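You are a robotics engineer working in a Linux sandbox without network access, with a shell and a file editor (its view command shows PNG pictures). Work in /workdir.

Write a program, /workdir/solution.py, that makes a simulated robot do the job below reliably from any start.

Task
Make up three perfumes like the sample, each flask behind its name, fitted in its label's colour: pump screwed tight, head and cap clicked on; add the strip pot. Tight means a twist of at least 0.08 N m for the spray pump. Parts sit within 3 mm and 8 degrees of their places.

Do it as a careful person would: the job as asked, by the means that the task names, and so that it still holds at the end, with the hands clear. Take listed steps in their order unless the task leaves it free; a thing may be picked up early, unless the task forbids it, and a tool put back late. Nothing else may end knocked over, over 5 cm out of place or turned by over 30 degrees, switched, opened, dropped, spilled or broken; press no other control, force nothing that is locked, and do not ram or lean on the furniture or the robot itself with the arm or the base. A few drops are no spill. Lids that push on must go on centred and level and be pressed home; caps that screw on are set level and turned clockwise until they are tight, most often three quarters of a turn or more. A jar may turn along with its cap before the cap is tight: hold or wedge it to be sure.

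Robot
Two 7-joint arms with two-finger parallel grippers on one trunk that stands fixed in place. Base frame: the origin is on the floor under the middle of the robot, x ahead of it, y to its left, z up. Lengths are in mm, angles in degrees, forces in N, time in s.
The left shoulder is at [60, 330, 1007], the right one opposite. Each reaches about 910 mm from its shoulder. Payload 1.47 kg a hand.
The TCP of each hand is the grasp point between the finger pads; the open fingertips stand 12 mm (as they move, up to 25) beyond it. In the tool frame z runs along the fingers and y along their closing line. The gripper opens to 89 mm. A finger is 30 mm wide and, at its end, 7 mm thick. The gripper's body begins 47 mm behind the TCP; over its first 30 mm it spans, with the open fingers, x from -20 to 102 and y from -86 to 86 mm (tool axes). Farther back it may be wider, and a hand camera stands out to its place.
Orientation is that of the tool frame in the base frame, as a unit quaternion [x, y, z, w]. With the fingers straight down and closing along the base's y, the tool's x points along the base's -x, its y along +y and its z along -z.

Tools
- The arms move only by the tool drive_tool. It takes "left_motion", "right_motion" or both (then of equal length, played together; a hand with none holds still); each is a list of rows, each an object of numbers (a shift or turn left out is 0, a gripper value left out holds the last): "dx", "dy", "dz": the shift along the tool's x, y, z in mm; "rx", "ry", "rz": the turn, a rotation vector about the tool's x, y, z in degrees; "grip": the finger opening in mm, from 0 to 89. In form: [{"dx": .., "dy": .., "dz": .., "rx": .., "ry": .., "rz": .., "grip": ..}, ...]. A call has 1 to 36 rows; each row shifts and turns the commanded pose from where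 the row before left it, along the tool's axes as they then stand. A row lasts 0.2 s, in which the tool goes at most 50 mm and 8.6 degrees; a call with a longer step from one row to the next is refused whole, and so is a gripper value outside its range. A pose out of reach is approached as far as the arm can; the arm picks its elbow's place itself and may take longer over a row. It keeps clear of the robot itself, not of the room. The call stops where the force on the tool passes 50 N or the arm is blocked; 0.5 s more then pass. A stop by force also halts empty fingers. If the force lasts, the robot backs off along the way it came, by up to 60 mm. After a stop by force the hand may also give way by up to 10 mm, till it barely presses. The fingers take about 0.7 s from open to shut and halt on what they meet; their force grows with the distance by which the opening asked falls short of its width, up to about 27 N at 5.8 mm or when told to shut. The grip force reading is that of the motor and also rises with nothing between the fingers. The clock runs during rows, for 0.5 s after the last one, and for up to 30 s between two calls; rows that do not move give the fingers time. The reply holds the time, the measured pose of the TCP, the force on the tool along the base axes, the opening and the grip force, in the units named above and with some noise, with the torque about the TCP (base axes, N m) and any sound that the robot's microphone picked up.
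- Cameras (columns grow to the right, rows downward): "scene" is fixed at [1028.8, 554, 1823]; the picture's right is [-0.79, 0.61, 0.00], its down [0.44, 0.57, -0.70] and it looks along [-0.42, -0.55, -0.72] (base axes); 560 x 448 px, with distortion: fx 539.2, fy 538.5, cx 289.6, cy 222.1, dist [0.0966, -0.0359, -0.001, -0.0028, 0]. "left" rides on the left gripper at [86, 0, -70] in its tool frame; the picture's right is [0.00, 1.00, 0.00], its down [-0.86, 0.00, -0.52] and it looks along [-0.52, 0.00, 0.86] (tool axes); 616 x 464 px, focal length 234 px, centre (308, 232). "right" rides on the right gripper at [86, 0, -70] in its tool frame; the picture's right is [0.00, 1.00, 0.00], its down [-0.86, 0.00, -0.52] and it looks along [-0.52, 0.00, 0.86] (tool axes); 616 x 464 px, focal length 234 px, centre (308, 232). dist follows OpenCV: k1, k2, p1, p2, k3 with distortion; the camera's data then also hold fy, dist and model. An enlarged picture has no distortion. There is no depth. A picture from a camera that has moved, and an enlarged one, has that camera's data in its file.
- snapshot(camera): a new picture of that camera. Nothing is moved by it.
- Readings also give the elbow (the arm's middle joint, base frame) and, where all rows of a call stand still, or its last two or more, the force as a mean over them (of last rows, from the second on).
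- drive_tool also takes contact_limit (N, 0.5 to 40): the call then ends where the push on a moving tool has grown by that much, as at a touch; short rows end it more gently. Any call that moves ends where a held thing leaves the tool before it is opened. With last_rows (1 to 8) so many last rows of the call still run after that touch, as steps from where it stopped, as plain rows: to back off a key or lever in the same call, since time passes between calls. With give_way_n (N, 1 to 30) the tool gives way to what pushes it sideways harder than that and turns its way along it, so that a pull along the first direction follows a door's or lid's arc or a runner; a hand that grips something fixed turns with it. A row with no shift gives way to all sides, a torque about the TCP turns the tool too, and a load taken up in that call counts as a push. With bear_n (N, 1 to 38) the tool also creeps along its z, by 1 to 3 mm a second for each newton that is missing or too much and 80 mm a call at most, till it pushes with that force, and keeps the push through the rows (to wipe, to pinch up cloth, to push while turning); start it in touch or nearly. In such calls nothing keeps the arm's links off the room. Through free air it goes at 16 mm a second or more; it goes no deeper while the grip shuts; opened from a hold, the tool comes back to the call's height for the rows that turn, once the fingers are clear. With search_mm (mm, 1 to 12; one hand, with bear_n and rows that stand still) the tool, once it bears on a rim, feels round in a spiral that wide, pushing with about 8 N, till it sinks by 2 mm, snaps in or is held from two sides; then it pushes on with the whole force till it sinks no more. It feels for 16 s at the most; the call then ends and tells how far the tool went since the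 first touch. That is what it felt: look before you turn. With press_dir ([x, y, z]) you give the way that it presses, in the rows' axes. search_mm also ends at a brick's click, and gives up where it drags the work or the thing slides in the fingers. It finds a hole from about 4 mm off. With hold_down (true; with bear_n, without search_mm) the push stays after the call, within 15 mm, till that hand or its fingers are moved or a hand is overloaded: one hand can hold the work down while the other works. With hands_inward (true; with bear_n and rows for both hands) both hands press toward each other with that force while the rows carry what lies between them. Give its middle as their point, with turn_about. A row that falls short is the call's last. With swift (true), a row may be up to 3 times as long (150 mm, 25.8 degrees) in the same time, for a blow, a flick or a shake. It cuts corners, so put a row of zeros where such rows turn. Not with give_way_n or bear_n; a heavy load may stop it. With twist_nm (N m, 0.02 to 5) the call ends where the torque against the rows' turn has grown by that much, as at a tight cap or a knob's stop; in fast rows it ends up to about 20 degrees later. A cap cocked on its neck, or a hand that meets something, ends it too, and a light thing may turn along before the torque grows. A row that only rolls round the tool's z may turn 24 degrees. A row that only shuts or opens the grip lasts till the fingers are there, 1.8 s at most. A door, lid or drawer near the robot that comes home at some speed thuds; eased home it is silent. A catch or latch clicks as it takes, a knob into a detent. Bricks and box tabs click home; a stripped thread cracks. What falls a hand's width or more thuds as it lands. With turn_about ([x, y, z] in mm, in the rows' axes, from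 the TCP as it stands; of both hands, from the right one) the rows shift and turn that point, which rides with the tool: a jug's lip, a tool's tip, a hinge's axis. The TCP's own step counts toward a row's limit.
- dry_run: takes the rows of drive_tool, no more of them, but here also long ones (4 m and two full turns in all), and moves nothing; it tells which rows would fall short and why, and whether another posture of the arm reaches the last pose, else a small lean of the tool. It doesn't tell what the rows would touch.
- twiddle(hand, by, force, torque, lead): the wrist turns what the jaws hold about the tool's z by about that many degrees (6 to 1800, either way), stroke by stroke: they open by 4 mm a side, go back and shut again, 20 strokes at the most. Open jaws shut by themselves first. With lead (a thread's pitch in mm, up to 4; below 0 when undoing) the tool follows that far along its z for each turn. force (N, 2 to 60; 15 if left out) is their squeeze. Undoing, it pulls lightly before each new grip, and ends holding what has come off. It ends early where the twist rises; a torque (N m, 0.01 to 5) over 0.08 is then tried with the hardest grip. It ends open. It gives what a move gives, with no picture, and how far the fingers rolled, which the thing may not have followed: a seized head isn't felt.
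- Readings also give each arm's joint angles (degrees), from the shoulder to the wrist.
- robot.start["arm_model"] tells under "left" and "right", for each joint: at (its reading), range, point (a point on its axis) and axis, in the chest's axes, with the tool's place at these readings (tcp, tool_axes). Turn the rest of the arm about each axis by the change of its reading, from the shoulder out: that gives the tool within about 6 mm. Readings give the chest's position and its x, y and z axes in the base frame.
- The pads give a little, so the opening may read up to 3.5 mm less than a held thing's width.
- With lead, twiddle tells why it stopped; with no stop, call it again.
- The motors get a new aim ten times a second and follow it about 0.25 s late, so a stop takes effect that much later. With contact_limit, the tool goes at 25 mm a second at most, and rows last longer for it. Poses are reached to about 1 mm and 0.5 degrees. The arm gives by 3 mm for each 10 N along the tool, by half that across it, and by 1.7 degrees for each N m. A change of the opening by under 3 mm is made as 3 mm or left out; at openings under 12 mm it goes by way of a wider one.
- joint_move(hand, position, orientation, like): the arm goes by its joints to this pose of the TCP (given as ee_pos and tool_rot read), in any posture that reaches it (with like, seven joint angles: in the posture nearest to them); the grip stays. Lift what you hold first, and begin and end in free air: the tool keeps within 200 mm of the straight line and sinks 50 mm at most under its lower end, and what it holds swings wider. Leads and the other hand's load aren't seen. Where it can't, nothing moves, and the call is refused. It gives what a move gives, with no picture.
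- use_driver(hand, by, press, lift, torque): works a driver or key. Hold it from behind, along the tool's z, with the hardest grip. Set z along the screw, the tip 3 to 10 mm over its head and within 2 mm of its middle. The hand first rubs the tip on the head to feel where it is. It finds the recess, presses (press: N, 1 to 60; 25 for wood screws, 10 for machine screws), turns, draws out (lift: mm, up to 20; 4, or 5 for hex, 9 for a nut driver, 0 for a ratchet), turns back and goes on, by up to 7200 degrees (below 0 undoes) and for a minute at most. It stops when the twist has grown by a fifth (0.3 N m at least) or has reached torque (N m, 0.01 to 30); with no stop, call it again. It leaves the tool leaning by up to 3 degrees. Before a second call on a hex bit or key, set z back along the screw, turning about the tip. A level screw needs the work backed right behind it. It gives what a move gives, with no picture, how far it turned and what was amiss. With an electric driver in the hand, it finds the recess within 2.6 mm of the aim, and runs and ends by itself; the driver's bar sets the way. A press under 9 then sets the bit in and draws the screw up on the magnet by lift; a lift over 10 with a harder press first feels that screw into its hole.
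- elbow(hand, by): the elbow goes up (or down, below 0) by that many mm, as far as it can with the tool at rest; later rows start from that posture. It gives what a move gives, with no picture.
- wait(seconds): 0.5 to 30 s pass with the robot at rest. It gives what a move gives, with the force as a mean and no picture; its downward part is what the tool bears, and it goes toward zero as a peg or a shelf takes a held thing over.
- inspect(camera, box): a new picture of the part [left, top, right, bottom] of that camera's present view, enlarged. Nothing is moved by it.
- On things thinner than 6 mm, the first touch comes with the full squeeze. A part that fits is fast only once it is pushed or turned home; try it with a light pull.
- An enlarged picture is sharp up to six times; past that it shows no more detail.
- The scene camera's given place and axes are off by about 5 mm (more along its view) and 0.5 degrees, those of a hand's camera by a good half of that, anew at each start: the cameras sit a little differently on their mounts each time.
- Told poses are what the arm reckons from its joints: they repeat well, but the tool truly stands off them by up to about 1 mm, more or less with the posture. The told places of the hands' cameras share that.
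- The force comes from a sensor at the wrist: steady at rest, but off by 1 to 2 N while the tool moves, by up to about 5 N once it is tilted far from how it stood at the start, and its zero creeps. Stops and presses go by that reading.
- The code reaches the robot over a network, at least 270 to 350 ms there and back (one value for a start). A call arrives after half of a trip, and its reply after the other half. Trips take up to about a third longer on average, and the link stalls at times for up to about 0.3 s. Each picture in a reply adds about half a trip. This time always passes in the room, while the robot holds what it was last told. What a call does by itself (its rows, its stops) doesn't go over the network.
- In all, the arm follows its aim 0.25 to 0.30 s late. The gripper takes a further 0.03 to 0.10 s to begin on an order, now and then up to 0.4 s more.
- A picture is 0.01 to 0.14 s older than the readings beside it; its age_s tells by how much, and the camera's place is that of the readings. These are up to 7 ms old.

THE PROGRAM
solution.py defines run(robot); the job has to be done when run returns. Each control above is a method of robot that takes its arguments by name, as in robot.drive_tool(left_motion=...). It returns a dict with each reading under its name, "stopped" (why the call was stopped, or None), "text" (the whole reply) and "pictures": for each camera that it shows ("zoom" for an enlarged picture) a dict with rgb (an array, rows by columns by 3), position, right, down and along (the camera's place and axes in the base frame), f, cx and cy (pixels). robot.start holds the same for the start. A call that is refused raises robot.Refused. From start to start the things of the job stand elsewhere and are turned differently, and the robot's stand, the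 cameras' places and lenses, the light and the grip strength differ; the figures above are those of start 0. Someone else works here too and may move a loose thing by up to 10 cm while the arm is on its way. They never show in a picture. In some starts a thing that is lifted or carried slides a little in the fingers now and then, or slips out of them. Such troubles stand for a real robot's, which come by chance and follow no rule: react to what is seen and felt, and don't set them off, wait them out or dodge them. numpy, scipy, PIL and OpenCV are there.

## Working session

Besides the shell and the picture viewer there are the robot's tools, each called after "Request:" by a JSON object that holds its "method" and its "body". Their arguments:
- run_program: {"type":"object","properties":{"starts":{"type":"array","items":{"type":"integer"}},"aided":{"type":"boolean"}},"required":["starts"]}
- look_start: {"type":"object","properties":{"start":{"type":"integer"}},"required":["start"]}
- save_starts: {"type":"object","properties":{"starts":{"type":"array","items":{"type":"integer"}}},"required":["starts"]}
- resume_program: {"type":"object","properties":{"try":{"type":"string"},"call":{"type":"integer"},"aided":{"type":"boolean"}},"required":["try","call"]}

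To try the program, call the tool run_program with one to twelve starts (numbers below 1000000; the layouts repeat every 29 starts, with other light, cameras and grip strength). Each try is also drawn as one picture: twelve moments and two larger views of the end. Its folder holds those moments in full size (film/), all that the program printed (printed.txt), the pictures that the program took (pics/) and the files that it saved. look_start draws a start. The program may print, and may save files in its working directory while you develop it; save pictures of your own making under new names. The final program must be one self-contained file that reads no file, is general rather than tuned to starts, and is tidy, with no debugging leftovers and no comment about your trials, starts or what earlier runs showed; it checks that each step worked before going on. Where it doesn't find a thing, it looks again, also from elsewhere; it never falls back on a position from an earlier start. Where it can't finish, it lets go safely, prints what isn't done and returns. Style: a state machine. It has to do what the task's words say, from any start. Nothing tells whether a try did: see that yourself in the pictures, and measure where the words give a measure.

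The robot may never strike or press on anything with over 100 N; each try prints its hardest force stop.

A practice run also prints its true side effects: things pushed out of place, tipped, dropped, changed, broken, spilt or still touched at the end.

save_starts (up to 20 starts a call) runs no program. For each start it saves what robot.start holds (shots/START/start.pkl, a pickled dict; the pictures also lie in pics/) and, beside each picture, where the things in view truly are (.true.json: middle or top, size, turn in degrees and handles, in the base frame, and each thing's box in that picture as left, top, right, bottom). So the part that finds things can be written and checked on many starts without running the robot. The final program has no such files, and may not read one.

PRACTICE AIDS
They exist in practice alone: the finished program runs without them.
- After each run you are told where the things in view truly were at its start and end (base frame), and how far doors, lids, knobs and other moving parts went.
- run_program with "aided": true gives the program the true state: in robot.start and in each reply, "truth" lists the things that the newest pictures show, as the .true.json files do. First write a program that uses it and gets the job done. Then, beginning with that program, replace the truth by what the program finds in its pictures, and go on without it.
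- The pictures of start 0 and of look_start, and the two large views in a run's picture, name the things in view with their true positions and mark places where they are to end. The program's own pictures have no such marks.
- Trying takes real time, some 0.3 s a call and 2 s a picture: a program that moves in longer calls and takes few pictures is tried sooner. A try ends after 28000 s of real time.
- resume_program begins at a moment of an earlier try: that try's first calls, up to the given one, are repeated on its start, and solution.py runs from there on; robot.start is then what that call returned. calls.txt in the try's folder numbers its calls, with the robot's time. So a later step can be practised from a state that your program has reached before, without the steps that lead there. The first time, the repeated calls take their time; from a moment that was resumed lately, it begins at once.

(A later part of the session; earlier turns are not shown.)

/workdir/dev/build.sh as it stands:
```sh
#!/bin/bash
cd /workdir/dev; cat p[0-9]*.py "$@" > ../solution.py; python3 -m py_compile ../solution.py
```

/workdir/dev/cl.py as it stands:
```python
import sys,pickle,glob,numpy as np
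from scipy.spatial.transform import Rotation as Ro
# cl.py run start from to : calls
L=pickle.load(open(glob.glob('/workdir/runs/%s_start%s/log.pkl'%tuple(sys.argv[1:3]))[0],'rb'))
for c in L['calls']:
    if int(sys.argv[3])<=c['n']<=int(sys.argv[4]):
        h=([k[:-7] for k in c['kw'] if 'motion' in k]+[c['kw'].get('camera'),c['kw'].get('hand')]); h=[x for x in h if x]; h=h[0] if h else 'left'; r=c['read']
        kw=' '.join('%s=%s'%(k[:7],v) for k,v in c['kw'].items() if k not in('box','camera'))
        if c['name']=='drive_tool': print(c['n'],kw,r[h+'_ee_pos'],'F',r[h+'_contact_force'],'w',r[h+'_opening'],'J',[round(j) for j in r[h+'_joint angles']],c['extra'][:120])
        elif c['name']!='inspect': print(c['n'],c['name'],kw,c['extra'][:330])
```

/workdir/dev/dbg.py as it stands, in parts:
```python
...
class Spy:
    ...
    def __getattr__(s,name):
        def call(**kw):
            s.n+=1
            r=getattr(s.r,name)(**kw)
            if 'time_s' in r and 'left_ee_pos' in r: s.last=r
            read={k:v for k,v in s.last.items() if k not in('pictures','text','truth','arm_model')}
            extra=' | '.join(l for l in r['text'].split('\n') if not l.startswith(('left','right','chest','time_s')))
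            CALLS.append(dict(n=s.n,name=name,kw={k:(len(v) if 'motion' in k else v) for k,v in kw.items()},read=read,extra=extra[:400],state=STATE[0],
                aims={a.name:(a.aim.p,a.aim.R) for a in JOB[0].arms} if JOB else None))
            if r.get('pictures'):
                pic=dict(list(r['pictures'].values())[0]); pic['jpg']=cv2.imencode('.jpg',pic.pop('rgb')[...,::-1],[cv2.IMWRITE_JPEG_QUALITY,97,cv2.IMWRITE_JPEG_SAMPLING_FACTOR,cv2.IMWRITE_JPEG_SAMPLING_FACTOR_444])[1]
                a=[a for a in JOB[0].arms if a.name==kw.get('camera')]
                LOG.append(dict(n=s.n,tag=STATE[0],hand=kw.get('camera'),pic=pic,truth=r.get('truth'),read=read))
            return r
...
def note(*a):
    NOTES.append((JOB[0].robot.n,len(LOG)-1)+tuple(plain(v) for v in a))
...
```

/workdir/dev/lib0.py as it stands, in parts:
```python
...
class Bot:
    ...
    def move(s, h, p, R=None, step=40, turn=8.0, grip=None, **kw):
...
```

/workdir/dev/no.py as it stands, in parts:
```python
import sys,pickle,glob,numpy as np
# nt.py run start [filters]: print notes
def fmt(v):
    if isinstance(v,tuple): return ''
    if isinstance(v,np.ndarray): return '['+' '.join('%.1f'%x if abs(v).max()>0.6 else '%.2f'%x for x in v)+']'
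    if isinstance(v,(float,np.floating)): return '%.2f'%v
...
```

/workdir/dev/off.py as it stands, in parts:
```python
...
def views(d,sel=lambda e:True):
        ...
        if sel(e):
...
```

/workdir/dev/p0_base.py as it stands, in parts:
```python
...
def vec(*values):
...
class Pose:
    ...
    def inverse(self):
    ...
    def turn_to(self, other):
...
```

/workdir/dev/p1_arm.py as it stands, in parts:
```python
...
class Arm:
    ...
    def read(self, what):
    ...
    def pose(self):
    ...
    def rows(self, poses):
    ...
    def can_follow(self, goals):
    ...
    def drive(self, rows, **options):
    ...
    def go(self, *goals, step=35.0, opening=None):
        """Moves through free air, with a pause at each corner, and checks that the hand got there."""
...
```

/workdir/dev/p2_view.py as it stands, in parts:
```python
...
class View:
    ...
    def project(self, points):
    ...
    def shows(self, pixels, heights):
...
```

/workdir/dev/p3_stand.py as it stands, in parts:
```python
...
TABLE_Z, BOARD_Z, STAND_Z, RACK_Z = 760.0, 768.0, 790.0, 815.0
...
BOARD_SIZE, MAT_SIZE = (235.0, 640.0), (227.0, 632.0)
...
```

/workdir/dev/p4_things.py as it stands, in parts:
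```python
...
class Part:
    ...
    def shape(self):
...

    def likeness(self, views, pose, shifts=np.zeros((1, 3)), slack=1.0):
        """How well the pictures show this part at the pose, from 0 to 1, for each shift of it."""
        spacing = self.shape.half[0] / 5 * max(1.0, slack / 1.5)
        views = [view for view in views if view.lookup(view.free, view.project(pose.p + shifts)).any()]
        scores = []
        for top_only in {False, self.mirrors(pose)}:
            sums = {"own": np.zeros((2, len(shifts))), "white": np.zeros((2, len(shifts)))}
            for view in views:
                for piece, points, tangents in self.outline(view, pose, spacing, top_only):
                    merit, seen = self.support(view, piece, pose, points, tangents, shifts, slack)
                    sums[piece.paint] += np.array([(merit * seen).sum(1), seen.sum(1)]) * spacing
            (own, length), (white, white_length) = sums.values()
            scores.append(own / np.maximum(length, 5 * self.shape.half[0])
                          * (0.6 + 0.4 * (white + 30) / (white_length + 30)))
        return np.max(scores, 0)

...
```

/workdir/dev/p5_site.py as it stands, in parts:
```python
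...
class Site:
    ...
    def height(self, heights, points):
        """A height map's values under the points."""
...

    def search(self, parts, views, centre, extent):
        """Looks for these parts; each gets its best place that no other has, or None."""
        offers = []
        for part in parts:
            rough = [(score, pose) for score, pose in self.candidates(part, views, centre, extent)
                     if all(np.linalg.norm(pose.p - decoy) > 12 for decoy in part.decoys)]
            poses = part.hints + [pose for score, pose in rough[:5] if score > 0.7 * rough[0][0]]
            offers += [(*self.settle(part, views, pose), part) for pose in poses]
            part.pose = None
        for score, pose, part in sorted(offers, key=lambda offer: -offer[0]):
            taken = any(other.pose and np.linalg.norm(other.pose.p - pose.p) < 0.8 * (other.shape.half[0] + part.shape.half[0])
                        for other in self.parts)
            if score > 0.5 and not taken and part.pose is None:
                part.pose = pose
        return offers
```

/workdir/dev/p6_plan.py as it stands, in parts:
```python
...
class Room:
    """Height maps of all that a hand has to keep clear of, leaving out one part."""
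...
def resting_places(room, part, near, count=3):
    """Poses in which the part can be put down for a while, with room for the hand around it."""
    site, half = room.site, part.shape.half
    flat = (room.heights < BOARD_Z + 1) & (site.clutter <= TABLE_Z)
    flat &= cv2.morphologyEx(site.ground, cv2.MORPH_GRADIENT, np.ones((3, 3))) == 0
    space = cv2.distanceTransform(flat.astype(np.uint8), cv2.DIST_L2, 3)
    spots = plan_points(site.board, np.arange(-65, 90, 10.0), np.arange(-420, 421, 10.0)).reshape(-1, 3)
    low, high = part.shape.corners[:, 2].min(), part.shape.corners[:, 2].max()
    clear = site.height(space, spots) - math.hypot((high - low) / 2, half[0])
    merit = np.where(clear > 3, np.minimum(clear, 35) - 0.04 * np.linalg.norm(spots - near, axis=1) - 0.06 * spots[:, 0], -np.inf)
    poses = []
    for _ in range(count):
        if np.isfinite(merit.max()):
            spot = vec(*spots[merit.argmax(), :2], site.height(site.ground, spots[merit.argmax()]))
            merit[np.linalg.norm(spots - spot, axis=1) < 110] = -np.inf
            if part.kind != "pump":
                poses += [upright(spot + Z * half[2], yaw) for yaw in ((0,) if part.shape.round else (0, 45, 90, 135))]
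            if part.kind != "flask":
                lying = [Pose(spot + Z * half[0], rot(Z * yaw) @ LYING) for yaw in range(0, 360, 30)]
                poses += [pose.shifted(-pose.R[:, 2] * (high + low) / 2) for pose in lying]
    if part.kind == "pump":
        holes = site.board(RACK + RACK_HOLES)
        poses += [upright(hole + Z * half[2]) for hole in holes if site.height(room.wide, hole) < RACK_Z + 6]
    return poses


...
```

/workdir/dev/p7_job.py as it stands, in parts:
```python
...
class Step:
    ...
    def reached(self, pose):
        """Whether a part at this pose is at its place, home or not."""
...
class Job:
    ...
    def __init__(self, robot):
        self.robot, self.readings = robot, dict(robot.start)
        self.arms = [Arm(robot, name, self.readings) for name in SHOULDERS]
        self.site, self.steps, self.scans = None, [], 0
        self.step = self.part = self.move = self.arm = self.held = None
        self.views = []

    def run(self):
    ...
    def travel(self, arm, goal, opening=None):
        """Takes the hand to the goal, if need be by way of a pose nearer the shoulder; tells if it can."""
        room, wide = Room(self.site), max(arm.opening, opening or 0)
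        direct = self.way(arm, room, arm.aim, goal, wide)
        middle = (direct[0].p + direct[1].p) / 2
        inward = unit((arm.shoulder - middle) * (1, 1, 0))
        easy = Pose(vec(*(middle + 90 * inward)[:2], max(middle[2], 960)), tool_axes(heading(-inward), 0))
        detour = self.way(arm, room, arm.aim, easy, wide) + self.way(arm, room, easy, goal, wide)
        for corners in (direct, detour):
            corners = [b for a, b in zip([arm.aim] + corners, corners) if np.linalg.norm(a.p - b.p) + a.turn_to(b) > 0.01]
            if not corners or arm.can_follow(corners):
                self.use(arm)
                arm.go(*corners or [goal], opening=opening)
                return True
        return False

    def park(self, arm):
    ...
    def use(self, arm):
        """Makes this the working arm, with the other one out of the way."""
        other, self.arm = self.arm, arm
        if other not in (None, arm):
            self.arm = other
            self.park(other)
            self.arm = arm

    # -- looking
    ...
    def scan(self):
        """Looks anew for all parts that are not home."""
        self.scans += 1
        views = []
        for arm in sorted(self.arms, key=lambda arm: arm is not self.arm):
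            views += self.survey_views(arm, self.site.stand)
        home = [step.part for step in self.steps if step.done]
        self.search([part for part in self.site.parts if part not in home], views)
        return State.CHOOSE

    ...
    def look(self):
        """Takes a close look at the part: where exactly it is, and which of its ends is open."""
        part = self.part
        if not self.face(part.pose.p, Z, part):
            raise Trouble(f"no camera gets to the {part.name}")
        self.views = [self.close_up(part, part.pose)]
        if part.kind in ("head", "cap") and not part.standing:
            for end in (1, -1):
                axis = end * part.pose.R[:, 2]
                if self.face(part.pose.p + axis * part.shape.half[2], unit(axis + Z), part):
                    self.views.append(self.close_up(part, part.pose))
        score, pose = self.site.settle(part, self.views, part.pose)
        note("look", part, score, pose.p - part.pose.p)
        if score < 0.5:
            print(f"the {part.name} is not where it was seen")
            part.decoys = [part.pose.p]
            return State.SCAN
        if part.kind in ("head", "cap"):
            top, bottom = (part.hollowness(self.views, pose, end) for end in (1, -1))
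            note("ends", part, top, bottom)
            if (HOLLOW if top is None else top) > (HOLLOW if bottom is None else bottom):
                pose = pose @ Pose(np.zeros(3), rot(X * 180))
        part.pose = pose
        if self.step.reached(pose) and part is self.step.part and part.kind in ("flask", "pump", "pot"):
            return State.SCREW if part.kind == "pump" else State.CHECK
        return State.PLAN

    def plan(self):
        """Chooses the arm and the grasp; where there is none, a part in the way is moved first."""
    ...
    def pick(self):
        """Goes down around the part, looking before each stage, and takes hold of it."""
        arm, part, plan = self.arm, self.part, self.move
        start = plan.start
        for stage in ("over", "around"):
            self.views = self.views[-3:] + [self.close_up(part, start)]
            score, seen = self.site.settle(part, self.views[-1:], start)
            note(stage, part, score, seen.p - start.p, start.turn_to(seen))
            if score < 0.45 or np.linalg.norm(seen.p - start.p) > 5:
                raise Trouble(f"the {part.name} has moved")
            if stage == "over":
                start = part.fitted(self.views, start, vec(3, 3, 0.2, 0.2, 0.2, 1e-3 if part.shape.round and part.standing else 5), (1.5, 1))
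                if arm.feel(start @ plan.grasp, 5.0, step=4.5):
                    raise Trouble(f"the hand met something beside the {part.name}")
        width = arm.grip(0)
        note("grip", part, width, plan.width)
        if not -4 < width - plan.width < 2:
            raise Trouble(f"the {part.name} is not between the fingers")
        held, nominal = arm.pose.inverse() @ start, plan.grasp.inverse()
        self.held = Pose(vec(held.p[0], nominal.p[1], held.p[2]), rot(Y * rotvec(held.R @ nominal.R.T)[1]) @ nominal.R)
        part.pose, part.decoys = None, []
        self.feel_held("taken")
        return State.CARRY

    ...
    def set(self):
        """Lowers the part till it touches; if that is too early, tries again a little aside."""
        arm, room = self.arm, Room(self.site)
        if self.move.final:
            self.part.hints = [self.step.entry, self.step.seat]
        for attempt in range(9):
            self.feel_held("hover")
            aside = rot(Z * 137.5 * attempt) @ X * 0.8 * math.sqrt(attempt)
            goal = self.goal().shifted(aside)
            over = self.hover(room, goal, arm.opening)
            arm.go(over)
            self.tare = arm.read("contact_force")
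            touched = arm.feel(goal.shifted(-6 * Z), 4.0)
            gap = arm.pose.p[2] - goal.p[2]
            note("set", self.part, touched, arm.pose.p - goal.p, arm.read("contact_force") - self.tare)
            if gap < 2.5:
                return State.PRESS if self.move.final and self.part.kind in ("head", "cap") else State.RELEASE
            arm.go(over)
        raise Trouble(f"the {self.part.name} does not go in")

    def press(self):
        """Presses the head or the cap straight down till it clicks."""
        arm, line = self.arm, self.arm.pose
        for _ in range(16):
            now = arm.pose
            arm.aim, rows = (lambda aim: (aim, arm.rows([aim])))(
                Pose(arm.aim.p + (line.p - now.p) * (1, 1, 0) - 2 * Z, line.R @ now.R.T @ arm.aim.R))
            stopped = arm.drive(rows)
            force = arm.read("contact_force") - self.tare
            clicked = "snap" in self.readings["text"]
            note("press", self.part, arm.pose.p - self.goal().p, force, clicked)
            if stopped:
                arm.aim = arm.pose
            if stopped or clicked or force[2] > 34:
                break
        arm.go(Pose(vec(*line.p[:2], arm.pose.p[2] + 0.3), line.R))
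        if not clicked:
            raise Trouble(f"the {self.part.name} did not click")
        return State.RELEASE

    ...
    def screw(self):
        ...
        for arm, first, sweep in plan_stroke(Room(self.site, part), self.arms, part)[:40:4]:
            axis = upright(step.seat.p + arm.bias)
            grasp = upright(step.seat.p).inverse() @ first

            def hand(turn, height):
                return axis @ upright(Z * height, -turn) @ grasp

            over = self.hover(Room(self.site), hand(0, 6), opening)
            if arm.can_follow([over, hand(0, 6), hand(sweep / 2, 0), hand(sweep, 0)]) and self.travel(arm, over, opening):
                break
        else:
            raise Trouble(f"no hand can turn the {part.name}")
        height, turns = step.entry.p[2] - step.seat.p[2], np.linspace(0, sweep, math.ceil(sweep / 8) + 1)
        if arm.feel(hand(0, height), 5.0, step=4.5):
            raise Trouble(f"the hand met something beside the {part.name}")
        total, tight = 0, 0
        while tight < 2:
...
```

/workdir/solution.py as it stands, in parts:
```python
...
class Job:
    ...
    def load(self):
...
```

```bash
cd /workdir/dev && python3 - <<'E'
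s=open('p7_job.py').read()
def rep(a,b,cnt=1):
    global s
    assert s.count(a)>=1,a
    s=s.replace(a,b)
rep("""        room, wide = Room(self.site), max(arm.opening, opening or 0)
""","""        self.use(arm)
        room, wide = Room(self.site), max(arm.opening, opening or 0)
""")
rep("""                self.use(arm)
                arm.go(*corners""","""                arm.go(*corners""")
rep("""        other, self.arm = self.arm, arm
        if other not in (None, arm):
            self.arm = other
            self.park(other)
            self.arm = arm
""","""        if self.arm not in (None, arm):
            self.park(self.arm)
        self.arm = arm
""")
rep("""            self.held = None
            if plan.arm.can_follow(""","""            self.held = None
            self.use(plan.arm)
            if plan.arm.can_follow(""")
rep("""            if arm.can_follow([over, hand(0, 6)""","""            self.use(arm)
            if arm.can_follow([over, hand(0, 6)""")
rep("""        home = [step.part for step in self.steps if step.done]
""","""        home = [step.part for step in self.steps if step.part.pose and step.reached(step.part.pose)]
""")
rep("""        if score < 0.5:
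            print(f"the {part.name} is not where it was seen")
            part.decoys = [part.pose.p]
""","""        if score < 0.4:
            print(f"the {part.name} is not where it was seen")
            part.pose, part.decoys = None, part.decoys + [part.pose.p]
""")
rep("""            if score < 0.45 or np.linalg.norm(seen.p - start.p) > 5:
""","""            if part.in_sight(self.views[-1], start) > 0.5 and (score < 0.3 or np.linalg.norm(seen.p - start.p) > 5):
""")
rep("""            note(stage, part, score, seen.p - start.p, start.turn_to(seen))""","""            note(stage, part, score, seen.p - start.p, part.in_sight(self.views[-1], start), start)""")
rep("""            if gap < 2.5:
""","""            if gap < (8 if self.part.kind in ("flask", "pot") or not self.move.final else 2.5 + attempt / 2):
""")
rep("""        for _ in range(16):
            now = arm.pose
            arm.aim, rows = (lambda aim: (aim, arm.rows([aim])))(
                Pose(arm.aim.p + (line.p - now.p) * (1, 1, 0) - 2 * Z, line.R @ now.R.T @ arm.aim.R))
            stopped = arm.drive(rows)
""","""        for _ in range(30):
            aim = Pose(arm.aim.p + (line.p - arm.pose.p) * (1, 1, 0) - 3 * Z, line.R @ arm.pose.R.T @ arm.aim.R)
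            stopped, arm.aim = arm.drive(arm.rows([aim])), aim
""")
rep("force[2] > 34","force[2] > 39")
open('p7_job.py','w').write(s)

s=open('p4_things.py').read()
rep('''    def likeness(''','''    def in_sight(self, view, pose):
        """The share of the part's body that nothing known hides."""
        points = pose(self.shape.pieces[0].corners)
        return view.shows(view.project(points), points[:, 2] + 2).mean()

    def likeness(''')
open('p4_things.py','w').write(s)

s=open('p5_site.py').read()
rep("""        for score, pose, part in sorted(offers, key=lambda offer: -offer[0]):
""","""        for score, pose, part in sorted(offers, key=lambda offer: self.astray(offer[1].p) - offer[0]):
""")
rep("""                part.pose = pose
        return offers
""","""                part.pose = pose
        for part in parts:
            if part.pose is None:
                part.decoys = []
        return offers
""")
rep('''    def search(''','''    def astray(self, point):
        """How unlikely a place is for a part, by its distance from the board."""
        outside = abs(self.board.inverse()(point)[:2]) - vec(*BOARD_SIZE) / 2
        return np.clip(outside.max() / 300, 0, 0.25)

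    def search(''')
open('p5_site.py','w').write(s)

s=open('p6_plan.py').read()
rep("""    poses = []
    for _ in range(count):""","""    merit -= 12 * (site.height(site.ground, spots) < BOARD_Z - 1)
    poses = []
    for _ in range(count):""")
open('p6_plan.py','w').write(s)

s=open('dbg.py').read()
rep("""            CALLS.append(""","""            if name=='dry_run': extra=r['text']
            CALLS.append(""")
open('dbg.py','w').write(s)
E
./build.sh dbg.py
```

```text
(no output)
```

Request:
{"method": "run_program", "body": {"starts": [4,5,7,8,9,11,12,19,20,22], "aided": true}}

```text
start 4: the program ran to its end; ended at 1095 s after 607 calls; force stops 0; side effects: none; picture: runs/017_start4/film.png
truly, at the start (base frame, mm): iris flask middle [616.0, 140.0, 799.0], turned -75.0 degrees; cedar flask middle [670.0, 139.0, 799.0], turned 11.0 degrees; rose flask middle [563.0, 155.0, 799.0], turned 173.0 degrees; strip pot middle [708.0, -367.0, 809.0], turned 46.0 degrees; spray pump middle [683.0, -240.0, 805.0], turned -90.0 degrees; spray head middle [540.0, -317.0, 774.0], turned -15.0 degrees; flask cap middle [686.0, 218.0, 786.0], turned -90.0 degrees; spray pump middle [547.0, -240.0, 805.0], turned -90.0 degrees; spray head middle [587.0, -305.0, 774.0], turned -90.0 degrees; flask cap middle [630.0, 223.0, 782.0], turned 46.0 degrees; spray pump middle [629.0, -271.0, 779.0], turned 133.0 degrees; spray head middle [637.0, -305.0, 774.0], turned -90.0 degrees; flask cap middle [546.0, 218.0, 786.0], turned -90.0 degrees; perfume stand middle [592.0, -50.0, 779.0], turned -90.0 degrees; sample spray middle [702.0, -18.0, 818.0], turned -90.0 degrees; craft board middle [615.0, -50.0, 787.0], turned -90.0 degrees
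truly, at the end (base frame, mm): iris flask middle [605.0, 42.0, 807.0], turned -90.0 degrees; cedar flask middle [604.0, -24.0, 807.0], turned 90.0 degrees; rose flask middle [604.0, -90.0, 807.0], turned -89.0 degrees; strip pot middle [604.0, -152.0, 817.0], turned 139.0 degrees; spray pump middle [605.0, 42.0, 819.0], turned -84.0 degrees; flask cap middle [605.0, 42.0, 847.0], turned 106.0 degrees; spray pump middle [604.0, -24.0, 819.0], turned -133.0 degrees; flask cap middle [604.0, -24.0, 847.0], turned 91.0 degrees; spray pump middle [604.0, -90.0, 819.0], turned -162.0 degrees; flask cap middle [604.0, -90.0, 847.0], turned -83.0 degrees
truly, parts that move: palette lid turns from 0 (shut) to 115 (open) degrees: -0 at the start, -0 to -0 on the way, -0 at the end; right bench drawer slides from 0 (shut) to 280 (open) mm: 0 at the start, 0 to 0 on the way, 0 at the end; left bench drawer slides from 0 (shut) to 280 (open) mm: 0 at the start, 0 to 0 on the way, 0 at the end; face brush head turns from 0 (shut) to 360 (open) degrees: 0 at the start, 0 to 0 on the way, 0 at the end
[447] press: the gold cap did not click
done: three perfumes and the strip pot are on the stand
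calls 607 t 1094.9 cpu 64

start 5: the program ran to its end; ended at 949 s after 522 calls; force stops 0; side effects: none; picture: runs/017_start5/film.png
truly, at the start (base frame, mm): iris flask middle [597.0, 178.0, 799.0], turned 142.0 degrees; cedar flask middle [702.0, 171.0, 799.0], turned 103.0 degrees; rose flask middle [546.0, 190.0, 799.0], turned -82.0 degrees; strip pot middle [533.0, -298.0, 809.0], turned 101.0 degrees; spray pump middle [683.0, -190.0, 805.0], turned -90.0 degrees; spray head middle [571.0, -265.0, 774.0], turned 73.0 degrees; flask cap middle [686.0, 268.0, 786.0], turned -90.0 degrees; spray pump middle [547.0, -190.0, 805.0], turned -90.0 degrees; spray head middle [606.0, -268.0, 774.0], turned -105.0 degrees; flask cap middle [616.0, 268.0, 786.0], turned -90.0 degrees; spray pump middle [615.0, -190.0, 805.0], turned -90.0 degrees; spray head middle [637.0, -255.0, 774.0], turned -90.0 degrees; flask cap middle [546.0, 268.0, 786.0], turned -90.0 degrees; perfume stand middle [592.0, 0.0, 779.0], turned -90.0 degrees; craft board middle [615.0, 0.0, 787.0], turned -90.0 degrees; sample spray middle [703.0, 32.0, 818.0], turned -90.0 degrees
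truly, at the end (base frame, mm): iris flask middle [605.0, 92.0, 807.0], turned 90.0 degrees; cedar flask middle [604.0, 26.0, 807.0], turned 90.0 degrees; rose flask middle [605.0, -40.0, 807.0], turned -90.0 degrees; strip pot middle [604.0, -103.0, 817.0], turned 180.0 degrees; spray pump middle [605.0, 92.0, 819.0], turned -88.0 degrees; spray head middle [605.0, 92.0, 852.0], turned -50.0 degrees; flask cap middle [605.0, 92.0, 847.0], turned -106.0 degrees; spray pump middle [604.0, 26.0, 819.0], turned -61.0 degrees; spray head middle [604.0, 26.0, 852.0], turned -103.0 degrees; flask cap middle [604.0, 26.0, 847.0], turned -39.0 degrees; spray pump middle [605.0, -40.0, 819.0], turned -74.0 degrees; flask cap middle [605.0, -40.0, 847.0], turned -114.0 degrees
truly, parts that move: palette lid turns from 0 (shut) to 115 (open) degrees: -0 at the start, -0 to -0 on the way, -0 at the end; right bench drawer slides from 0 (shut) to 280 (open) mm: 0 at the start, 0 to 0 on the way, 0 at the end; left bench drawer slides from 0 (shut) to 280 (open) mm: 0 at the start, 0 to 0 on the way, 0 at the end
done: three perfumes and the strip pot are on the stand
calls 522 t 948.6 cpu 50

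start 7: the program ran to its end; ended at 918 s after 501 calls; force stops 0; side effects: none; picture: runs/017_start7/film.png
truly, at the start (base frame, mm): iris flask middle [666.0, 140.0, 799.0], turned -75.0 degrees; cedar flask middle [736.0, 140.0, 799.0], turned -110.0 degrees; rose flask middle [596.0, 140.0, 799.0], turned -82.0 degrees; strip pot middle [776.0, -410.0, 801.0], turned 166.0 degrees; spray pump middle [733.0, -240.0, 805.0], turned -90.0 degrees; spray head middle [601.0, -288.0, 774.0], turned 63.0 degrees; flask cap middle [736.0, 218.0, 786.0], turned -90.0 degrees; spray pump middle [597.0, -240.0, 805.0], turned -90.0 degrees; spray head middle [637.0, -305.0, 774.0], turned -90.0 degrees; flask cap middle [657.0, 233.0, 782.0], turned -97.0 degrees; spray pump middle [665.0, -240.0, 805.0], turned -90.0 degrees; spray head middle [687.0, -305.0, 774.0], turned -90.0 degrees; flask cap middle [596.0, 218.0, 786.0], turned -90.0 degrees; perfume stand middle [642.0, -50.0, 779.0], turned -90.0 degrees
truly, at the end (base frame, mm): iris flask middle [655.0, 42.0, 807.0], turned -90.0 degrees; cedar flask middle [654.0, -24.0, 807.0], turned -90.0 degrees; rose flask middle [654.0, -90.0, 807.0], turned -90.0 degrees; strip pot middle [654.0, -153.0, 817.0], turned -53.0 degrees; spray pump middle [655.0, 42.0, 819.0], turned -87.0 degrees; flask cap middle [655.0, 42.0, 847.0], turned 165.0 degrees; spray pump middle [654.0, -24.0, 819.0], turned -162.0 degrees; flask cap middle [654.0, -24.0, 847.0], turned -136.0 degrees; spray pump middle [654.0, -90.0, 819.0], turned -15.0 degrees; flask cap middle [654.0, -90.0, 847.0], turned -85.0 degrees
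truly, parts that move: palette lid turns from 0 (shut) to 115 (open) degrees: -0 at the start, -0 to -0 on the way, -0 at the end; right bench drawer slides from 0 (shut) to 280 (open) mm: 0 at the start, 0 to 0 on the way, 0 at the end; left bench drawer slides from 0 (shut) to 280 (open) mm: 0 at the start, 0 to 0 on the way, 0 at the end
done: three perfumes and the strip pot are on the stand
calls 501 t 917.5 cpu 49

start 8: the program ran to its end; ended at 1005 s after 532 calls; force stops 0; side effects: none; picture: runs/017_start8/film.png
truly, at the start (base frame, mm): iris flask middle [665.0, 190.0, 799.0], turned -75.0 degrees; cedar flask middle [745.0, 194.0, 799.0], turned 107.0 degrees; rose flask middle [615.0, 206.0, 799.0], turned 78.0 degrees; strip pot middle [764.0, -363.0, 775.0], turned 4.0 degrees; spray pump middle [734.0, -190.0, 805.0], turned -90.0 degrees; spray head middle [588.0, -255.0, 774.0], turned -90.0 degrees; flask cap middle [735.0, 268.0, 786.0], turned -90.0 degrees; spray pump middle [598.0, -190.0, 805.0], turned -90.0 degrees; spray head middle [638.0, -255.0, 774.0], turned -90.0 degrees; flask cap middle [665.0, 268.0, 786.0], turned -90.0 degrees; spray pump middle [666.0, -190.0, 805.0], turned -90.0 degrees; spray head middle [685.0, -242.0, 774.0], turned -116.0 degrees; flask cap middle [603.0, 283.0, 783.0], turned 97.0 degrees; perfume stand middle [643.0, 0.0, 779.0], turned -90.0 degrees
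truly, at the end (base frame, mm): iris flask middle [655.0, 92.0, 807.0], turned -89.0 degrees; cedar flask middle [654.0, 26.0, 807.0], turned 90.0 degrees; rose flask middle [655.0, -40.0, 807.0], turned 90.0 degrees; strip pot middle [654.0, -102.0, 817.0], turned -167.0 degrees; spray pump middle [655.0, 92.0, 819.0], turned -103.0 degrees; spray head middle [655.0, 92.0, 852.0], turned -143.0 degrees; flask cap middle [655.0, 92.0, 847.0], turned -180.0 degrees; spray pump middle [654.0, 26.0, 819.0], turned -103.0 degrees; flask cap middle [654.0, 26.0, 847.0], turned 131.0 degrees; spray pump middle [655.0, -40.0, 819.0], turned 48.0 degrees; flask cap middle [655.0, -40.0, 847.0], turned -165.0 degrees
truly, parts that move: palette lid turns from 0 (shut) to 115 (open) degrees: -0 at the start, -0 to -0 on the way, -0 at the end; right bench drawer slides from 0 (shut) to 280 (open) mm: 0 at the start, 0 to 0 on the way, 0 at the end; left bench drawer slides from 0 (shut) to 280 (open) mm: 0 at the start, 0 to 0 on the way, 0 at the end
done: three perfumes and the strip pot are on the stand
calls 532 t 1005.0 cpu 54

start 9: the program ran to its end; ended at 1018 s after 562 calls; force stops 0; side effects: none; picture: runs/017_start9/film.png
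truly, at the start (base frame, mm): iris flask middle [634.0, 90.0, 799.0], turned 90.0 degrees; cedar flask middle [686.0, 90.0, 799.0], turned -110.0 degrees; rose flask middle [539.0, 105.0, 799.0], turned -110.0 degrees; strip pot middle [547.0, -418.0, 809.0], turned 27.0 degrees; spray pump middle [683.0, -290.0, 805.0], turned -90.0 degrees; spray head middle [551.0, -364.0, 774.0], turned -36.0 degrees; flask cap middle [676.0, 183.0, 782.0], turned -131.0 degrees; spray pump middle [547.0, -290.0, 805.0], turned -90.0 degrees; spray head middle [587.0, -355.0, 774.0], turned -90.0 degrees; flask cap middle [616.0, 168.0, 786.0], turned -90.0 degrees; spray pump middle [615.0, -290.0, 805.0], turned -90.0 degrees; spray head middle [637.0, -355.0, 774.0], turned -90.0 degrees; flask cap middle [546.0, 168.0, 786.0], turned -90.0 degrees; perfume stand middle [592.0, -100.0, 779.0], turned -90.0 degrees; craft board middle [615.0, -100.0, 787.0], turned -90.0 degrees; sample spray middle [702.0, -68.0, 818.0], turned -90.0 degrees
truly, at the end (base frame, mm): iris flask middle [605.0, -9.0, 807.0], turned 90.0 degrees; cedar flask middle [605.0, -74.0, 807.0], turned -91.0 degrees; rose flask middle [605.0, -140.0, 807.0], turned -90.0 degrees; strip pot middle [604.0, -202.0, 817.0], turned 119.0 degrees; spray pump middle [605.0, -9.0, 819.0], turned -120.0 degrees; flask cap middle [605.0, -9.0, 847.0], turned 89.0 degrees; spray pump middle [605.0, -74.0, 819.0], turned 179.0 degrees; flask cap middle [605.0, -74.0, 847.0], turned -130.0 degrees; spray pump middle [605.0, -140.0, 819.0], turned -82.0 degrees; flask cap middle [605.0, -140.0, 847.0], turned 170.0 degrees
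truly, parts that move: palette lid turns from 0 (shut) to 115 (open) degrees: -0 at the start, -0 to -0 on the way, -0 at the end; right bench drawer slides from 0 (shut) to 280 (open) mm: 0 at the start, 0 to 0 on the way, 0 at the end; left bench drawer slides from 0 (shut) to 280 (open) mm: 0 at the start, 0 to 0 on the way, 0 at the end
[410] press: the gold cap did not click
done: three perfumes and the strip pot are on the stand
calls 562 t 1017.3 cpu 58

start 11: the program ran to its end; ended at 1133 s after 625 calls; force stops 0; side effects: none; picture: runs/017_start11/film.png
truly, at the start (base frame, mm): iris flask middle [714.0, 156.0, 799.0], turned 12.0 degrees; cedar flask middle [788.0, 154.0, 799.0], turned -154.0 degrees; rose flask middle [646.0, 140.0, 799.0], turned -82.0 degrees; strip pot middle [655.0, -415.0, 801.0], turned -169.0 degrees; spray pump middle [783.0, -240.0, 805.0], turned -90.0 degrees; spray head middle [637.0, -305.0, 774.0], turned -90.0 degrees; flask cap middle [786.0, 218.0, 786.0], turned -90.0 degrees; spray pump middle [647.0, -240.0, 805.0], turned -90.0 degrees; spray head middle [673.0, -290.0, 774.0], turned 105.0 degrees; flask cap middle [716.0, 218.0, 786.0], turned -90.0 degrees; spray pump middle [715.0, -240.0, 805.0], turned -90.0 degrees; spray head middle [753.0, -295.0, 774.0], turned -66.0 degrees; flask cap middle [646.0, 218.0, 786.0], turned -90.0 degrees; perfume stand middle [692.0, -50.0, 779.0], turned -90.0 degrees
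truly, at the end (base frame, mm): iris flask middle [705.0, 41.0, 807.0], turned 90.0 degrees; cedar flask middle [704.0, -24.0, 807.0], turned -90.0 degrees; rose flask middle [704.0, -90.0, 807.0], turned -90.0 degrees; strip pot middle [704.0, -153.0, 817.0], turned -22.0 degrees; spray pump middle [705.0, 41.0, 819.0], turned -105.0 degrees; spray head middle [705.0, 41.0, 852.0], turned 30.0 degrees; flask cap middle [705.0, 41.0, 847.0], turned 165.0 degrees; spray pump middle [704.0, -24.0, 819.0], turned -140.0 degrees; flask cap middle [704.0, -24.0, 847.0], turned -93.0 degrees; spray pump middle [704.0, -90.0, 819.0], turned -15.0 degrees; flask cap middle [704.0, -90.0, 847.0], turned 171.0 degrees
truly, parts that move: palette lid turns from 0 (shut) to 115 (open) degrees: -0 at the start, -0 to -0 on the way, -0 at the end; right bench drawer slides from 0 (shut) to 280 (open) mm: 0 at the start, 0 to 0 on the way, 0 at the end; left bench drawer slides from 0 (shut) to 280 (open) mm: 0 at the start, 0 to 0 on the way, 0 at the end
[70] carry: the left hand was stopped: stopped in row 5 (left hand): the held thing left the tool; the commanded pose is now the measured one
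done: three perfumes and the strip pot are on the stand
calls 625 t 1133.0 cpu 65

start 12: the program ran to its end; ended at 992 s after 531 calls; force stops 0; side effects: none; picture: runs/017_start12/film.png
truly, at the start (base frame, mm): iris flask middle [665.0, 190.0, 799.0], turned -75.0 degrees; cedar flask middle [735.0, 190.0, 799.0], turned -110.0 degrees; rose flask middle [595.0, 190.0, 799.0], turned -82.0 degrees; strip pot middle [562.0, 0.0, 809.0], turned -37.0 degrees; spray pump middle [734.0, -190.0, 805.0], turned -90.0 degrees; spray head middle [587.0, -240.0, 774.0], turned -159.0 degrees; flask cap middle [754.0, 258.0, 782.0], turned -107.0 degrees; spray pump middle [598.0, -190.0, 805.0], turned -90.0 degrees; spray head middle [638.0, -255.0, 774.0], turned -90.0 degrees; flask cap middle [665.0, 268.0, 786.0], turned -90.0 degrees; spray pump middle [666.0, -190.0, 805.0], turned -90.0 degrees; spray head middle [688.0, -255.0, 774.0], turned -90.0 degrees; flask cap middle [602.0, 252.0, 782.0], turned -179.0 degrees; nail polish cap middle [810.0, 411.0, 799.0], turned -88.0 degrees; nail polish cap middle [812.0, 457.0, 799.0], turned -102.0 degrees
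truly, at the end (base frame, mm): iris flask middle [654.0, 92.0, 807.0], turned -90.0 degrees; cedar flask middle [654.0, 25.0, 807.0], turned -90.0 degrees; rose flask middle [654.0, -40.0, 807.0], turned -90.0 degrees; strip pot middle [654.0, -101.0, 817.0], turned -49.0 degrees; spray pump middle [654.0, 92.0, 819.0], turned -125.0 degrees; flask cap middle [654.0, 92.0, 847.0], turned 74.0 degrees; flask cap middle [654.0, 25.0, 847.0], turned -135.0 degrees; flask cap middle [654.0, -40.0, 847.0], turned -78.0 degrees
truly, parts that move: palette lid turns from 0 (shut) to 115 (open) degrees: -0 at the start, -0 to -0 on the way, -0 at the end; right bench drawer slides from 0 (shut) to 280 (open) mm: 0 at the start, 0 to 0 on the way, 0 at the end; left bench drawer slides from 0 (shut) to 280 (open) mm: 0 at the start, 0 to 0 on the way, 0 at the end
done: three perfumes and the strip pot are on the stand
calls 531 t 991.4 cpu 49

start 19: the program ran to its end; ended at 961 s after 528 calls; force stops 0; side effects: none; picture: runs/017_start19/film.png
truly, at the start (base frame, mm): iris flask middle [666.0, 140.0, 799.0], turned -75.0 degrees; cedar flask middle [736.0, 140.0, 799.0], turned -110.0 degrees; rose flask middle [587.0, 132.0, 799.0], turned -58.0 degrees; strip pot middle [850.0, -247.0, 775.0], turned -94.0 degrees; spray pump middle [733.0, -240.0, 805.0], turned -90.0 degrees; spray head middle [590.0, -290.0, 774.0], turned -82.0 degrees; flask cap middle [736.0, 218.0, 786.0], turned -90.0 degrees; spray pump middle [597.0, -240.0, 805.0], turned -90.0 degrees; spray head middle [637.0, -305.0, 774.0], turned -90.0 degrees; flask cap middle [666.0, 218.0, 786.0], turned -90.0 degrees; spray pump middle [665.0, -240.0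, 805.0], turned -90.0 degrees; spray head middle [684.0, -295.0, 774.0], turned -117.0 degrees; flask cap middle [583.0, 228.0, 782.0], turned -164.0 degrees; perfume stand middle [642.0, -50.0, 779.0], turned -90.0 degrees; craft board middle [665.0, -50.0, 787.0], turned -90.0 degrees; sample spray middle [752.0, -18.0, 818.0], turned -90.0 degrees
truly, at the end (base frame, mm): iris flask middle [655.0, 41.0, 807.0], turned -90.0 degrees; cedar flask middle [654.0, -24.0, 807.0], turned -90.0 degrees; rose flask middle [655.0, -90.0, 807.0], turned -90.0 degrees; strip pot middle [655.0, -152.0, 817.0], turned -109.0 degrees; spray pump middle [655.0, 41.0, 819.0], turned -73.0 degrees; spray head middle [655.0, 41.0, 852.0], turned 36.0 degrees; flask cap middle [655.0, 41.0, 847.0], turned -165.0 degrees; spray pump middle [654.0, -24.0, 819.0], turned -163.0 degrees; flask cap middle [654.0, -24.0, 847.0], turned -102.0 degrees; spray pump middle [655.0, -90.0, 819.0], turned -12.0 degrees; flask cap middle [655.0, -90.0, 847.0], turned -160.0 degrees
truly, parts that move: palette lid turns from 0 (shut) to 115 (open) degrees: -0 at the start, -0 to -0 on the way, -0 at the end; right bench drawer slides from 0 (shut) to 280 (open) mm: 0 at the start, 0 to 0 on the way, 0 at the end; left bench drawer slides from 0 (shut) to 280 (open) mm: 0 at the start, 0 to 0 on the way, 0 at the end; face brush head turns from 0 (shut) to 360 (open) degrees: 0 at the start, 0 to 0 on the way, 0 at the end
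done: three perfumes and the strip pot are on the stand
calls 528 t 961.3 cpu 53

start 20: the program ran to its end; ended at 1299 s after 755 calls; force stops 0; side effects: none; picture: runs/017_start20/film.png
truly, at the start (base frame, mm): iris flask middle [616.0, 240.0, 799.0], turned -75.0 degrees; cedar flask middle [686.0, 240.0, 799.0], turned -110.0 degrees; rose flask middle [546.0, 240.0, 799.0], turned -82.0 degrees; strip pot middle [685.0, -364.0, 801.0], turned 176.0 degrees; spray pump middle [683.0, -140.0, 805.0], turned -90.0 degrees; spray head middle [553.0, -203.0, 774.0], turned -28.0 degrees; flask cap middle [686.0, 318.0, 786.0], turned -90.0 degrees; spray pump middle [547.0, -140.0, 805.0], turned -90.0 degrees; spray head middle [587.0, -205.0, 774.0], turned -90.0 degrees; flask cap middle [605.0, 323.0, 782.0], turned -157.0 degrees; spray pump middle [604.0, -169.0, 779.0], turned 135.0 degrees; spray head middle [637.0, -205.0, 774.0], turned -90.0 degrees; flask cap middle [541.0, 334.0, 782.0], turned -75.0 degrees; perfume stand middle [593.0, 50.0, 779.0], turned -90.0 degrees; craft board middle [615.0, 50.0, 787.0], turned -90.0 degrees; sample spray middle [703.0, 82.0, 818.0], turned -90.0 degrees
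truly, at the end (base frame, mm): iris flask middle [606.0, 141.0, 807.0], turned -90.0 degrees; cedar flask middle [606.0, 75.0, 807.0], turned 90.0 degrees; rose flask middle [605.0, 10.0, 807.0], turned -90.0 degrees; strip pot middle [604.0, -53.0, 817.0], turned -35.0 degrees; spray pump middle [606.0, 141.0, 819.0], turned -12.0 degrees; spray head middle [606.0, 141.0, 853.0], turned -20.0 degrees; flask cap middle [606.0, 141.0, 847.0], turned 79.0 degrees; spray pump middle [606.0, 75.0, 819.0], turned -158.0 degrees; flask cap middle [606.0, 75.0, 847.0], turned 71.0 degrees; spray head middle [605.0, 10.0, 852.0], turned -150.0 degrees; flask cap middle [605.0, 10.0, 847.0], turned -141.0 degrees
truly, parts that move: palette lid turns from 0 (shut) to 115 (open) degrees: -0 at the start, -0 to -0 on the way, -0 at the end; right bench drawer slides from 0 (shut) to 280 (open) mm: 0 at the start, 0 to 0 on the way, 0 at the end; left bench drawer slides from 0 (shut) to 280 (open) mm: 0 at the start, 0 to 0 on the way, 0 at the end
[461] press: the gold cap did not click
[529] press: the black cap did not click
[632] press: the gold cap did not click
done: three perfumes and the strip pot are on the stand
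calls 755 t 1299.3 cpu 81

start 22: the program ran to its end; ended at 1057 s after 592 calls; force stops 0; side effects: none; picture: runs/017_start22/film.png
truly, at the start (base frame, mm): iris flask middle [716.0, 140.0, 799.0], turned -75.0 degrees; cedar flask middle [767.0, 136.0, 799.0], turned 74.0 degrees; rose flask middle [633.0, 134.0, 799.0], turned 6.0 degrees; strip pot middle [734.0, -425.0, 775.0], turned 2.0 degrees; spray pump middle [783.0, -240.0, 805.0], turned -90.0 degrees; spray head middle [637.0, -305.0, 774.0], turned -90.0 degrees; flask cap middle [774.0, 232.0, 782.0], turned 116.0 degrees; spray pump middle [647.0, -240.0, 805.0], turned -90.0 degrees; spray head middle [687.0, -305.0, 774.0], turned -90.0 degrees; flask cap middle [698.0, 235.0, 782.0], turned 158.0 degrees; spray pump middle [715.0, -240.0, 805.0], turned -90.0 degrees; spray head middle [737.0, -285.0, 774.0], turned 41.0 degrees; flask cap middle [646.0, 218.0, 786.0], turned -90.0 degrees
truly, at the end (base frame, mm): iris flask middle [704.0, 42.0, 807.0], turned -90.0 degrees; cedar flask middle [704.0, -24.0, 807.0], turned 90.0 degrees; rose flask middle [704.0, -90.0, 807.0], turned 90.0 degrees; strip pot middle [704.0, -151.0, 817.0], turned -169.0 degrees; spray pump middle [704.0, 42.0, 819.0], turned -59.0 degrees; spray head middle [704.0, 42.0, 852.0], turned -121.0 degrees; flask cap middle [704.0, 42.0, 847.0], turned -136.0 degrees; spray pump middle [704.0, -24.0, 819.0], turned -158.0 degrees; flask cap middle [704.0, -24.0, 847.0], turned -162.0 degrees; spray pump middle [704.0, -90.0, 819.0], turned -12.0 degrees; flask cap middle [704.0, -90.0, 847.0], turned -87.0 degrees
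truly, parts that move: palette lid turns from 0 (shut) to 115 (open) degrees: -0 at the start, -0 to -0 on the way, -0 at the end; right bench drawer slides from 0 (shut) to 280 (open) mm: 0 at the start, 0 to 0 on the way, 0 at the end; face brush head turns from 0 (shut) to 360 (open) degrees: 0 at the start, 0 to 0 on the way, 0 at the end; left bench drawer slides from 0 (shut) to 280 (open) mm: 0 at the start, 0 to 0 on the way, 0 at the end
done: three perfumes and the strip pot are on the stand
calls 592 t 1056.6 cpu 51
```

```bash
cd /workdir/dev; cp ../solution.py /workdir/dev/sol_v2_dbg.txt; cat > pr.py <<'E'
import sys,pickle,glob,numpy as np
for d in sorted(glob.glob('/workdir/runs/%s_start*'%sys.argv[1])):
    L=pickle.load(open(d+'/log.pkl','rb')); cur=[]; out=[]; plan=''
    for n in L['notes']:
        if n[2]=='plan': plan=n[5]
        if n[2]=='press': cur.append(n)
        elif cur:
            name=cur[0][3]; F=[c[5][2] for c in cur]; z=[c[4][2] for c in cur]
            if len(sys.argv)<3 or sys.argv[2] in name:
                if cur[-1][6]: out.append('%s%s ok%.0f z%.1f'%(name[0],name.split()[1][0],max(F),z[-1]))
                else: out.append('\n    %d %s %s FAIL '%(cur[-1][0],name,plan)+' '.join('%.0f@%.1f'%(f,q) for f,q in zip(F,z))+'\n   ')
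            cur=[]
    print(d.split('start')[1],' | '.join(out))
E
python3 pr.py 017; python3 no.py 017 11 | head -14 | cut -c1-100; python3 cl.py 017 11 66 73
```

```text
11 gh ok9 z-5.6 | bh ok5 z-5.1 | rh ok6 z-5.3 | gc ok15 z-12.0 | bc ok26 z-12.8 | rc ok25 z-12.2
12 gh ok6 z-5.2 | bh ok13 z-5.7 | rh ok11 z-5.3 | gc ok27 z-14.4 | bc ok15 z-12.5 | rc ok16 z-12.0
19 gh ok11 z-5.4 | bh ok12 z-5.9 | rh ok11 z-5.3 | gc ok12 z-12.0 | bc ok17 z-12.6 | rc ok20 z-11.8
20 gh ok10 z-5.4 | bh ok9 z-3.8 | rh ok12 z-5.3 | 
    460 gold cap l0.0 0/31>0/19 w28 FAIL 0@-10.2 3@-11.0 7@-11.1 10@-11.2 14@-11.3 18@-11.4 19@-13.5 19@-16.3 22@-16.5 18@-21.3 19@-23.6 25@-23.6 30@-23.7 35@-23.7 39@-23.7 44@-23.7
    | 
    528 black cap l6.2 30/44>59/92 w28 FAIL 0@-8.2 3@-9.5 7@-9.8 11@-10.4 16@-10.6 20@-10.4 24@-10.6 29@-10.6 34@-10.7 39@-10.7 43@-10.8
    | rc ok18 z-12.0 | 
    631 gold cap l0.0 0/-35>0/19 w28 FAIL 0@-9.9 3@-10.7 7@-11.2 9@-11.2 14@-11.3 18@-11.4 21@-11.9 18@-16.5 22@-16.8 18@-22.6 23@-22.8 27@-23.4 32@-23.4 37@-23.3 41@-23.4
    | bc ok27 z-11.9 | gc ok27 z-12.5
22 gh ok9 z-5.7 | bh ok8 z-5.6 | rh ok8 z-5.2 | gc ok22 z-11.4 | bc ok18 z-11.6 | rc ok22 z-12.1
4 gh ok9 z-5.6 | bh ok5 z-4.1 | rh ok11 z-4.9 | 
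    446 gold cap l0.0 0/40>0/27 w28 FAIL 0@-4.1 0@-7.2 0@-10.1 4@-10.9 8@-11.1 11@-11.2 16@-11.3 19@-11.3 19@-13.8 18@-15.9 18@-20.0 19@-23.3 19@-25.4 23@-25.5 28@-25.7 33@-25.7 37@-25.7 41@-25.7
    | bc ok22 z-12.2 | rc ok26 z-19.3 | gc ok21 z-22.3
5 gh ok10 z-5.7 | bh ok8 z-5.1 | rh ok6 z-4.6 | gc ok21 z-12.3 | bc ok20 z-12.4 | rc ok13 z-12.2
7 gh ok8 z-5.2 | bh ok5 z-5.3 | rh ok11 z-5.4 | gc ok16 z-12.2 | bc ok24 z-14.0 | rc ok23 z-19.0
8 gh ok13 z-6.0 | bh ok13 z-5.7 | rh ok6 z-4.9 | gc ok16 z-12.3 | bc ok14 z-12.5 | rc ok17 z-12.1
9 gh ok7 z-5.5 | bh ok9 z-5.4 | rh ok6 z-5.0 | 
    409 gold cap l5.9 30/80>59/71 w28 FAIL -0@-4.1 0@-6.6 1@-9.5 6@-9.6 11@-9.6 15@-9.7 19@-9.6 24@-9.9 29@-9.9 32@-10.0 36@-10.0 40@-10.0
    | bc ok18 z-12.6 | rc ok22 z-11.9 | gc ok18 z-12.0
== _start11
60/17 look yellow glass flask 0.96 [-0.16 -0.02 0.04]
63/17 plan yellow glass flask 0 l0.3 10/-67>9/25 w38
64/18 over yellow glass flask 0.89 [-0.57 0.07 0.04] 1.00 
66/19 around yellow glass flask 0.91 [-0.47 -0.19 0.02] 0.82 
67/19 grip yellow glass flask 38.10 38.00
68/20 taken yellow glass flask 0.93 [-0.6 -0.0 1.0] 0.62 
70/20 TROUBLE CARRY the left hand was stopped: stopped in row 5 (left hand): the held thin
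103/29 look blue glass flask 0.98 [0.11 -0.19 0.05]
106/29 plan blue glass flask 0 l2.2 29/-59>29/34 w38
107/30 over blue glass flask 0.80 [-0.51 0.08 0.03] 1.00 
109/31 around blue glass flask 0.73 [0.21 0.37 0.03] 0.95 
110/31 grip blue glass flask 38.10 38.00
111/32 taken blue glass flask 0.75 [-1.0 0.2 0.6] 0.84 
67 left_mo=1 [713.6, 160.0, 815.9] F [0.1, 0.3, 0.2] w 38.1 J [-11, 53, 34, 74, -21, 57, -56] 
69 dry_run left_mo=5 every row is in reach
70 left_mo=15 [712.7, 147.6, 851.0] F [0.7, -0.1, 1.6] w 14.8 J [-9, 50, 35, 73, -21, 60, -46] stopped in row 5 (left hand): the held thing left the tool; the commanded pose is now the measured one
71 left_mo=1 [712.5, 147.7, 850.9] F [0.4, 0.5, 0.4] w 23.3 J [-9, 50, 35, 73, -21, 60, -46] 
72 left_mo=2 [712.9, 147.7, 880.9] F [0.2, 0.3, 0.2] w 23.3 J [-9, 48, 35, 71, -20, 63, -46] 
73 dry_run left_mo=3 every row is in reach
```

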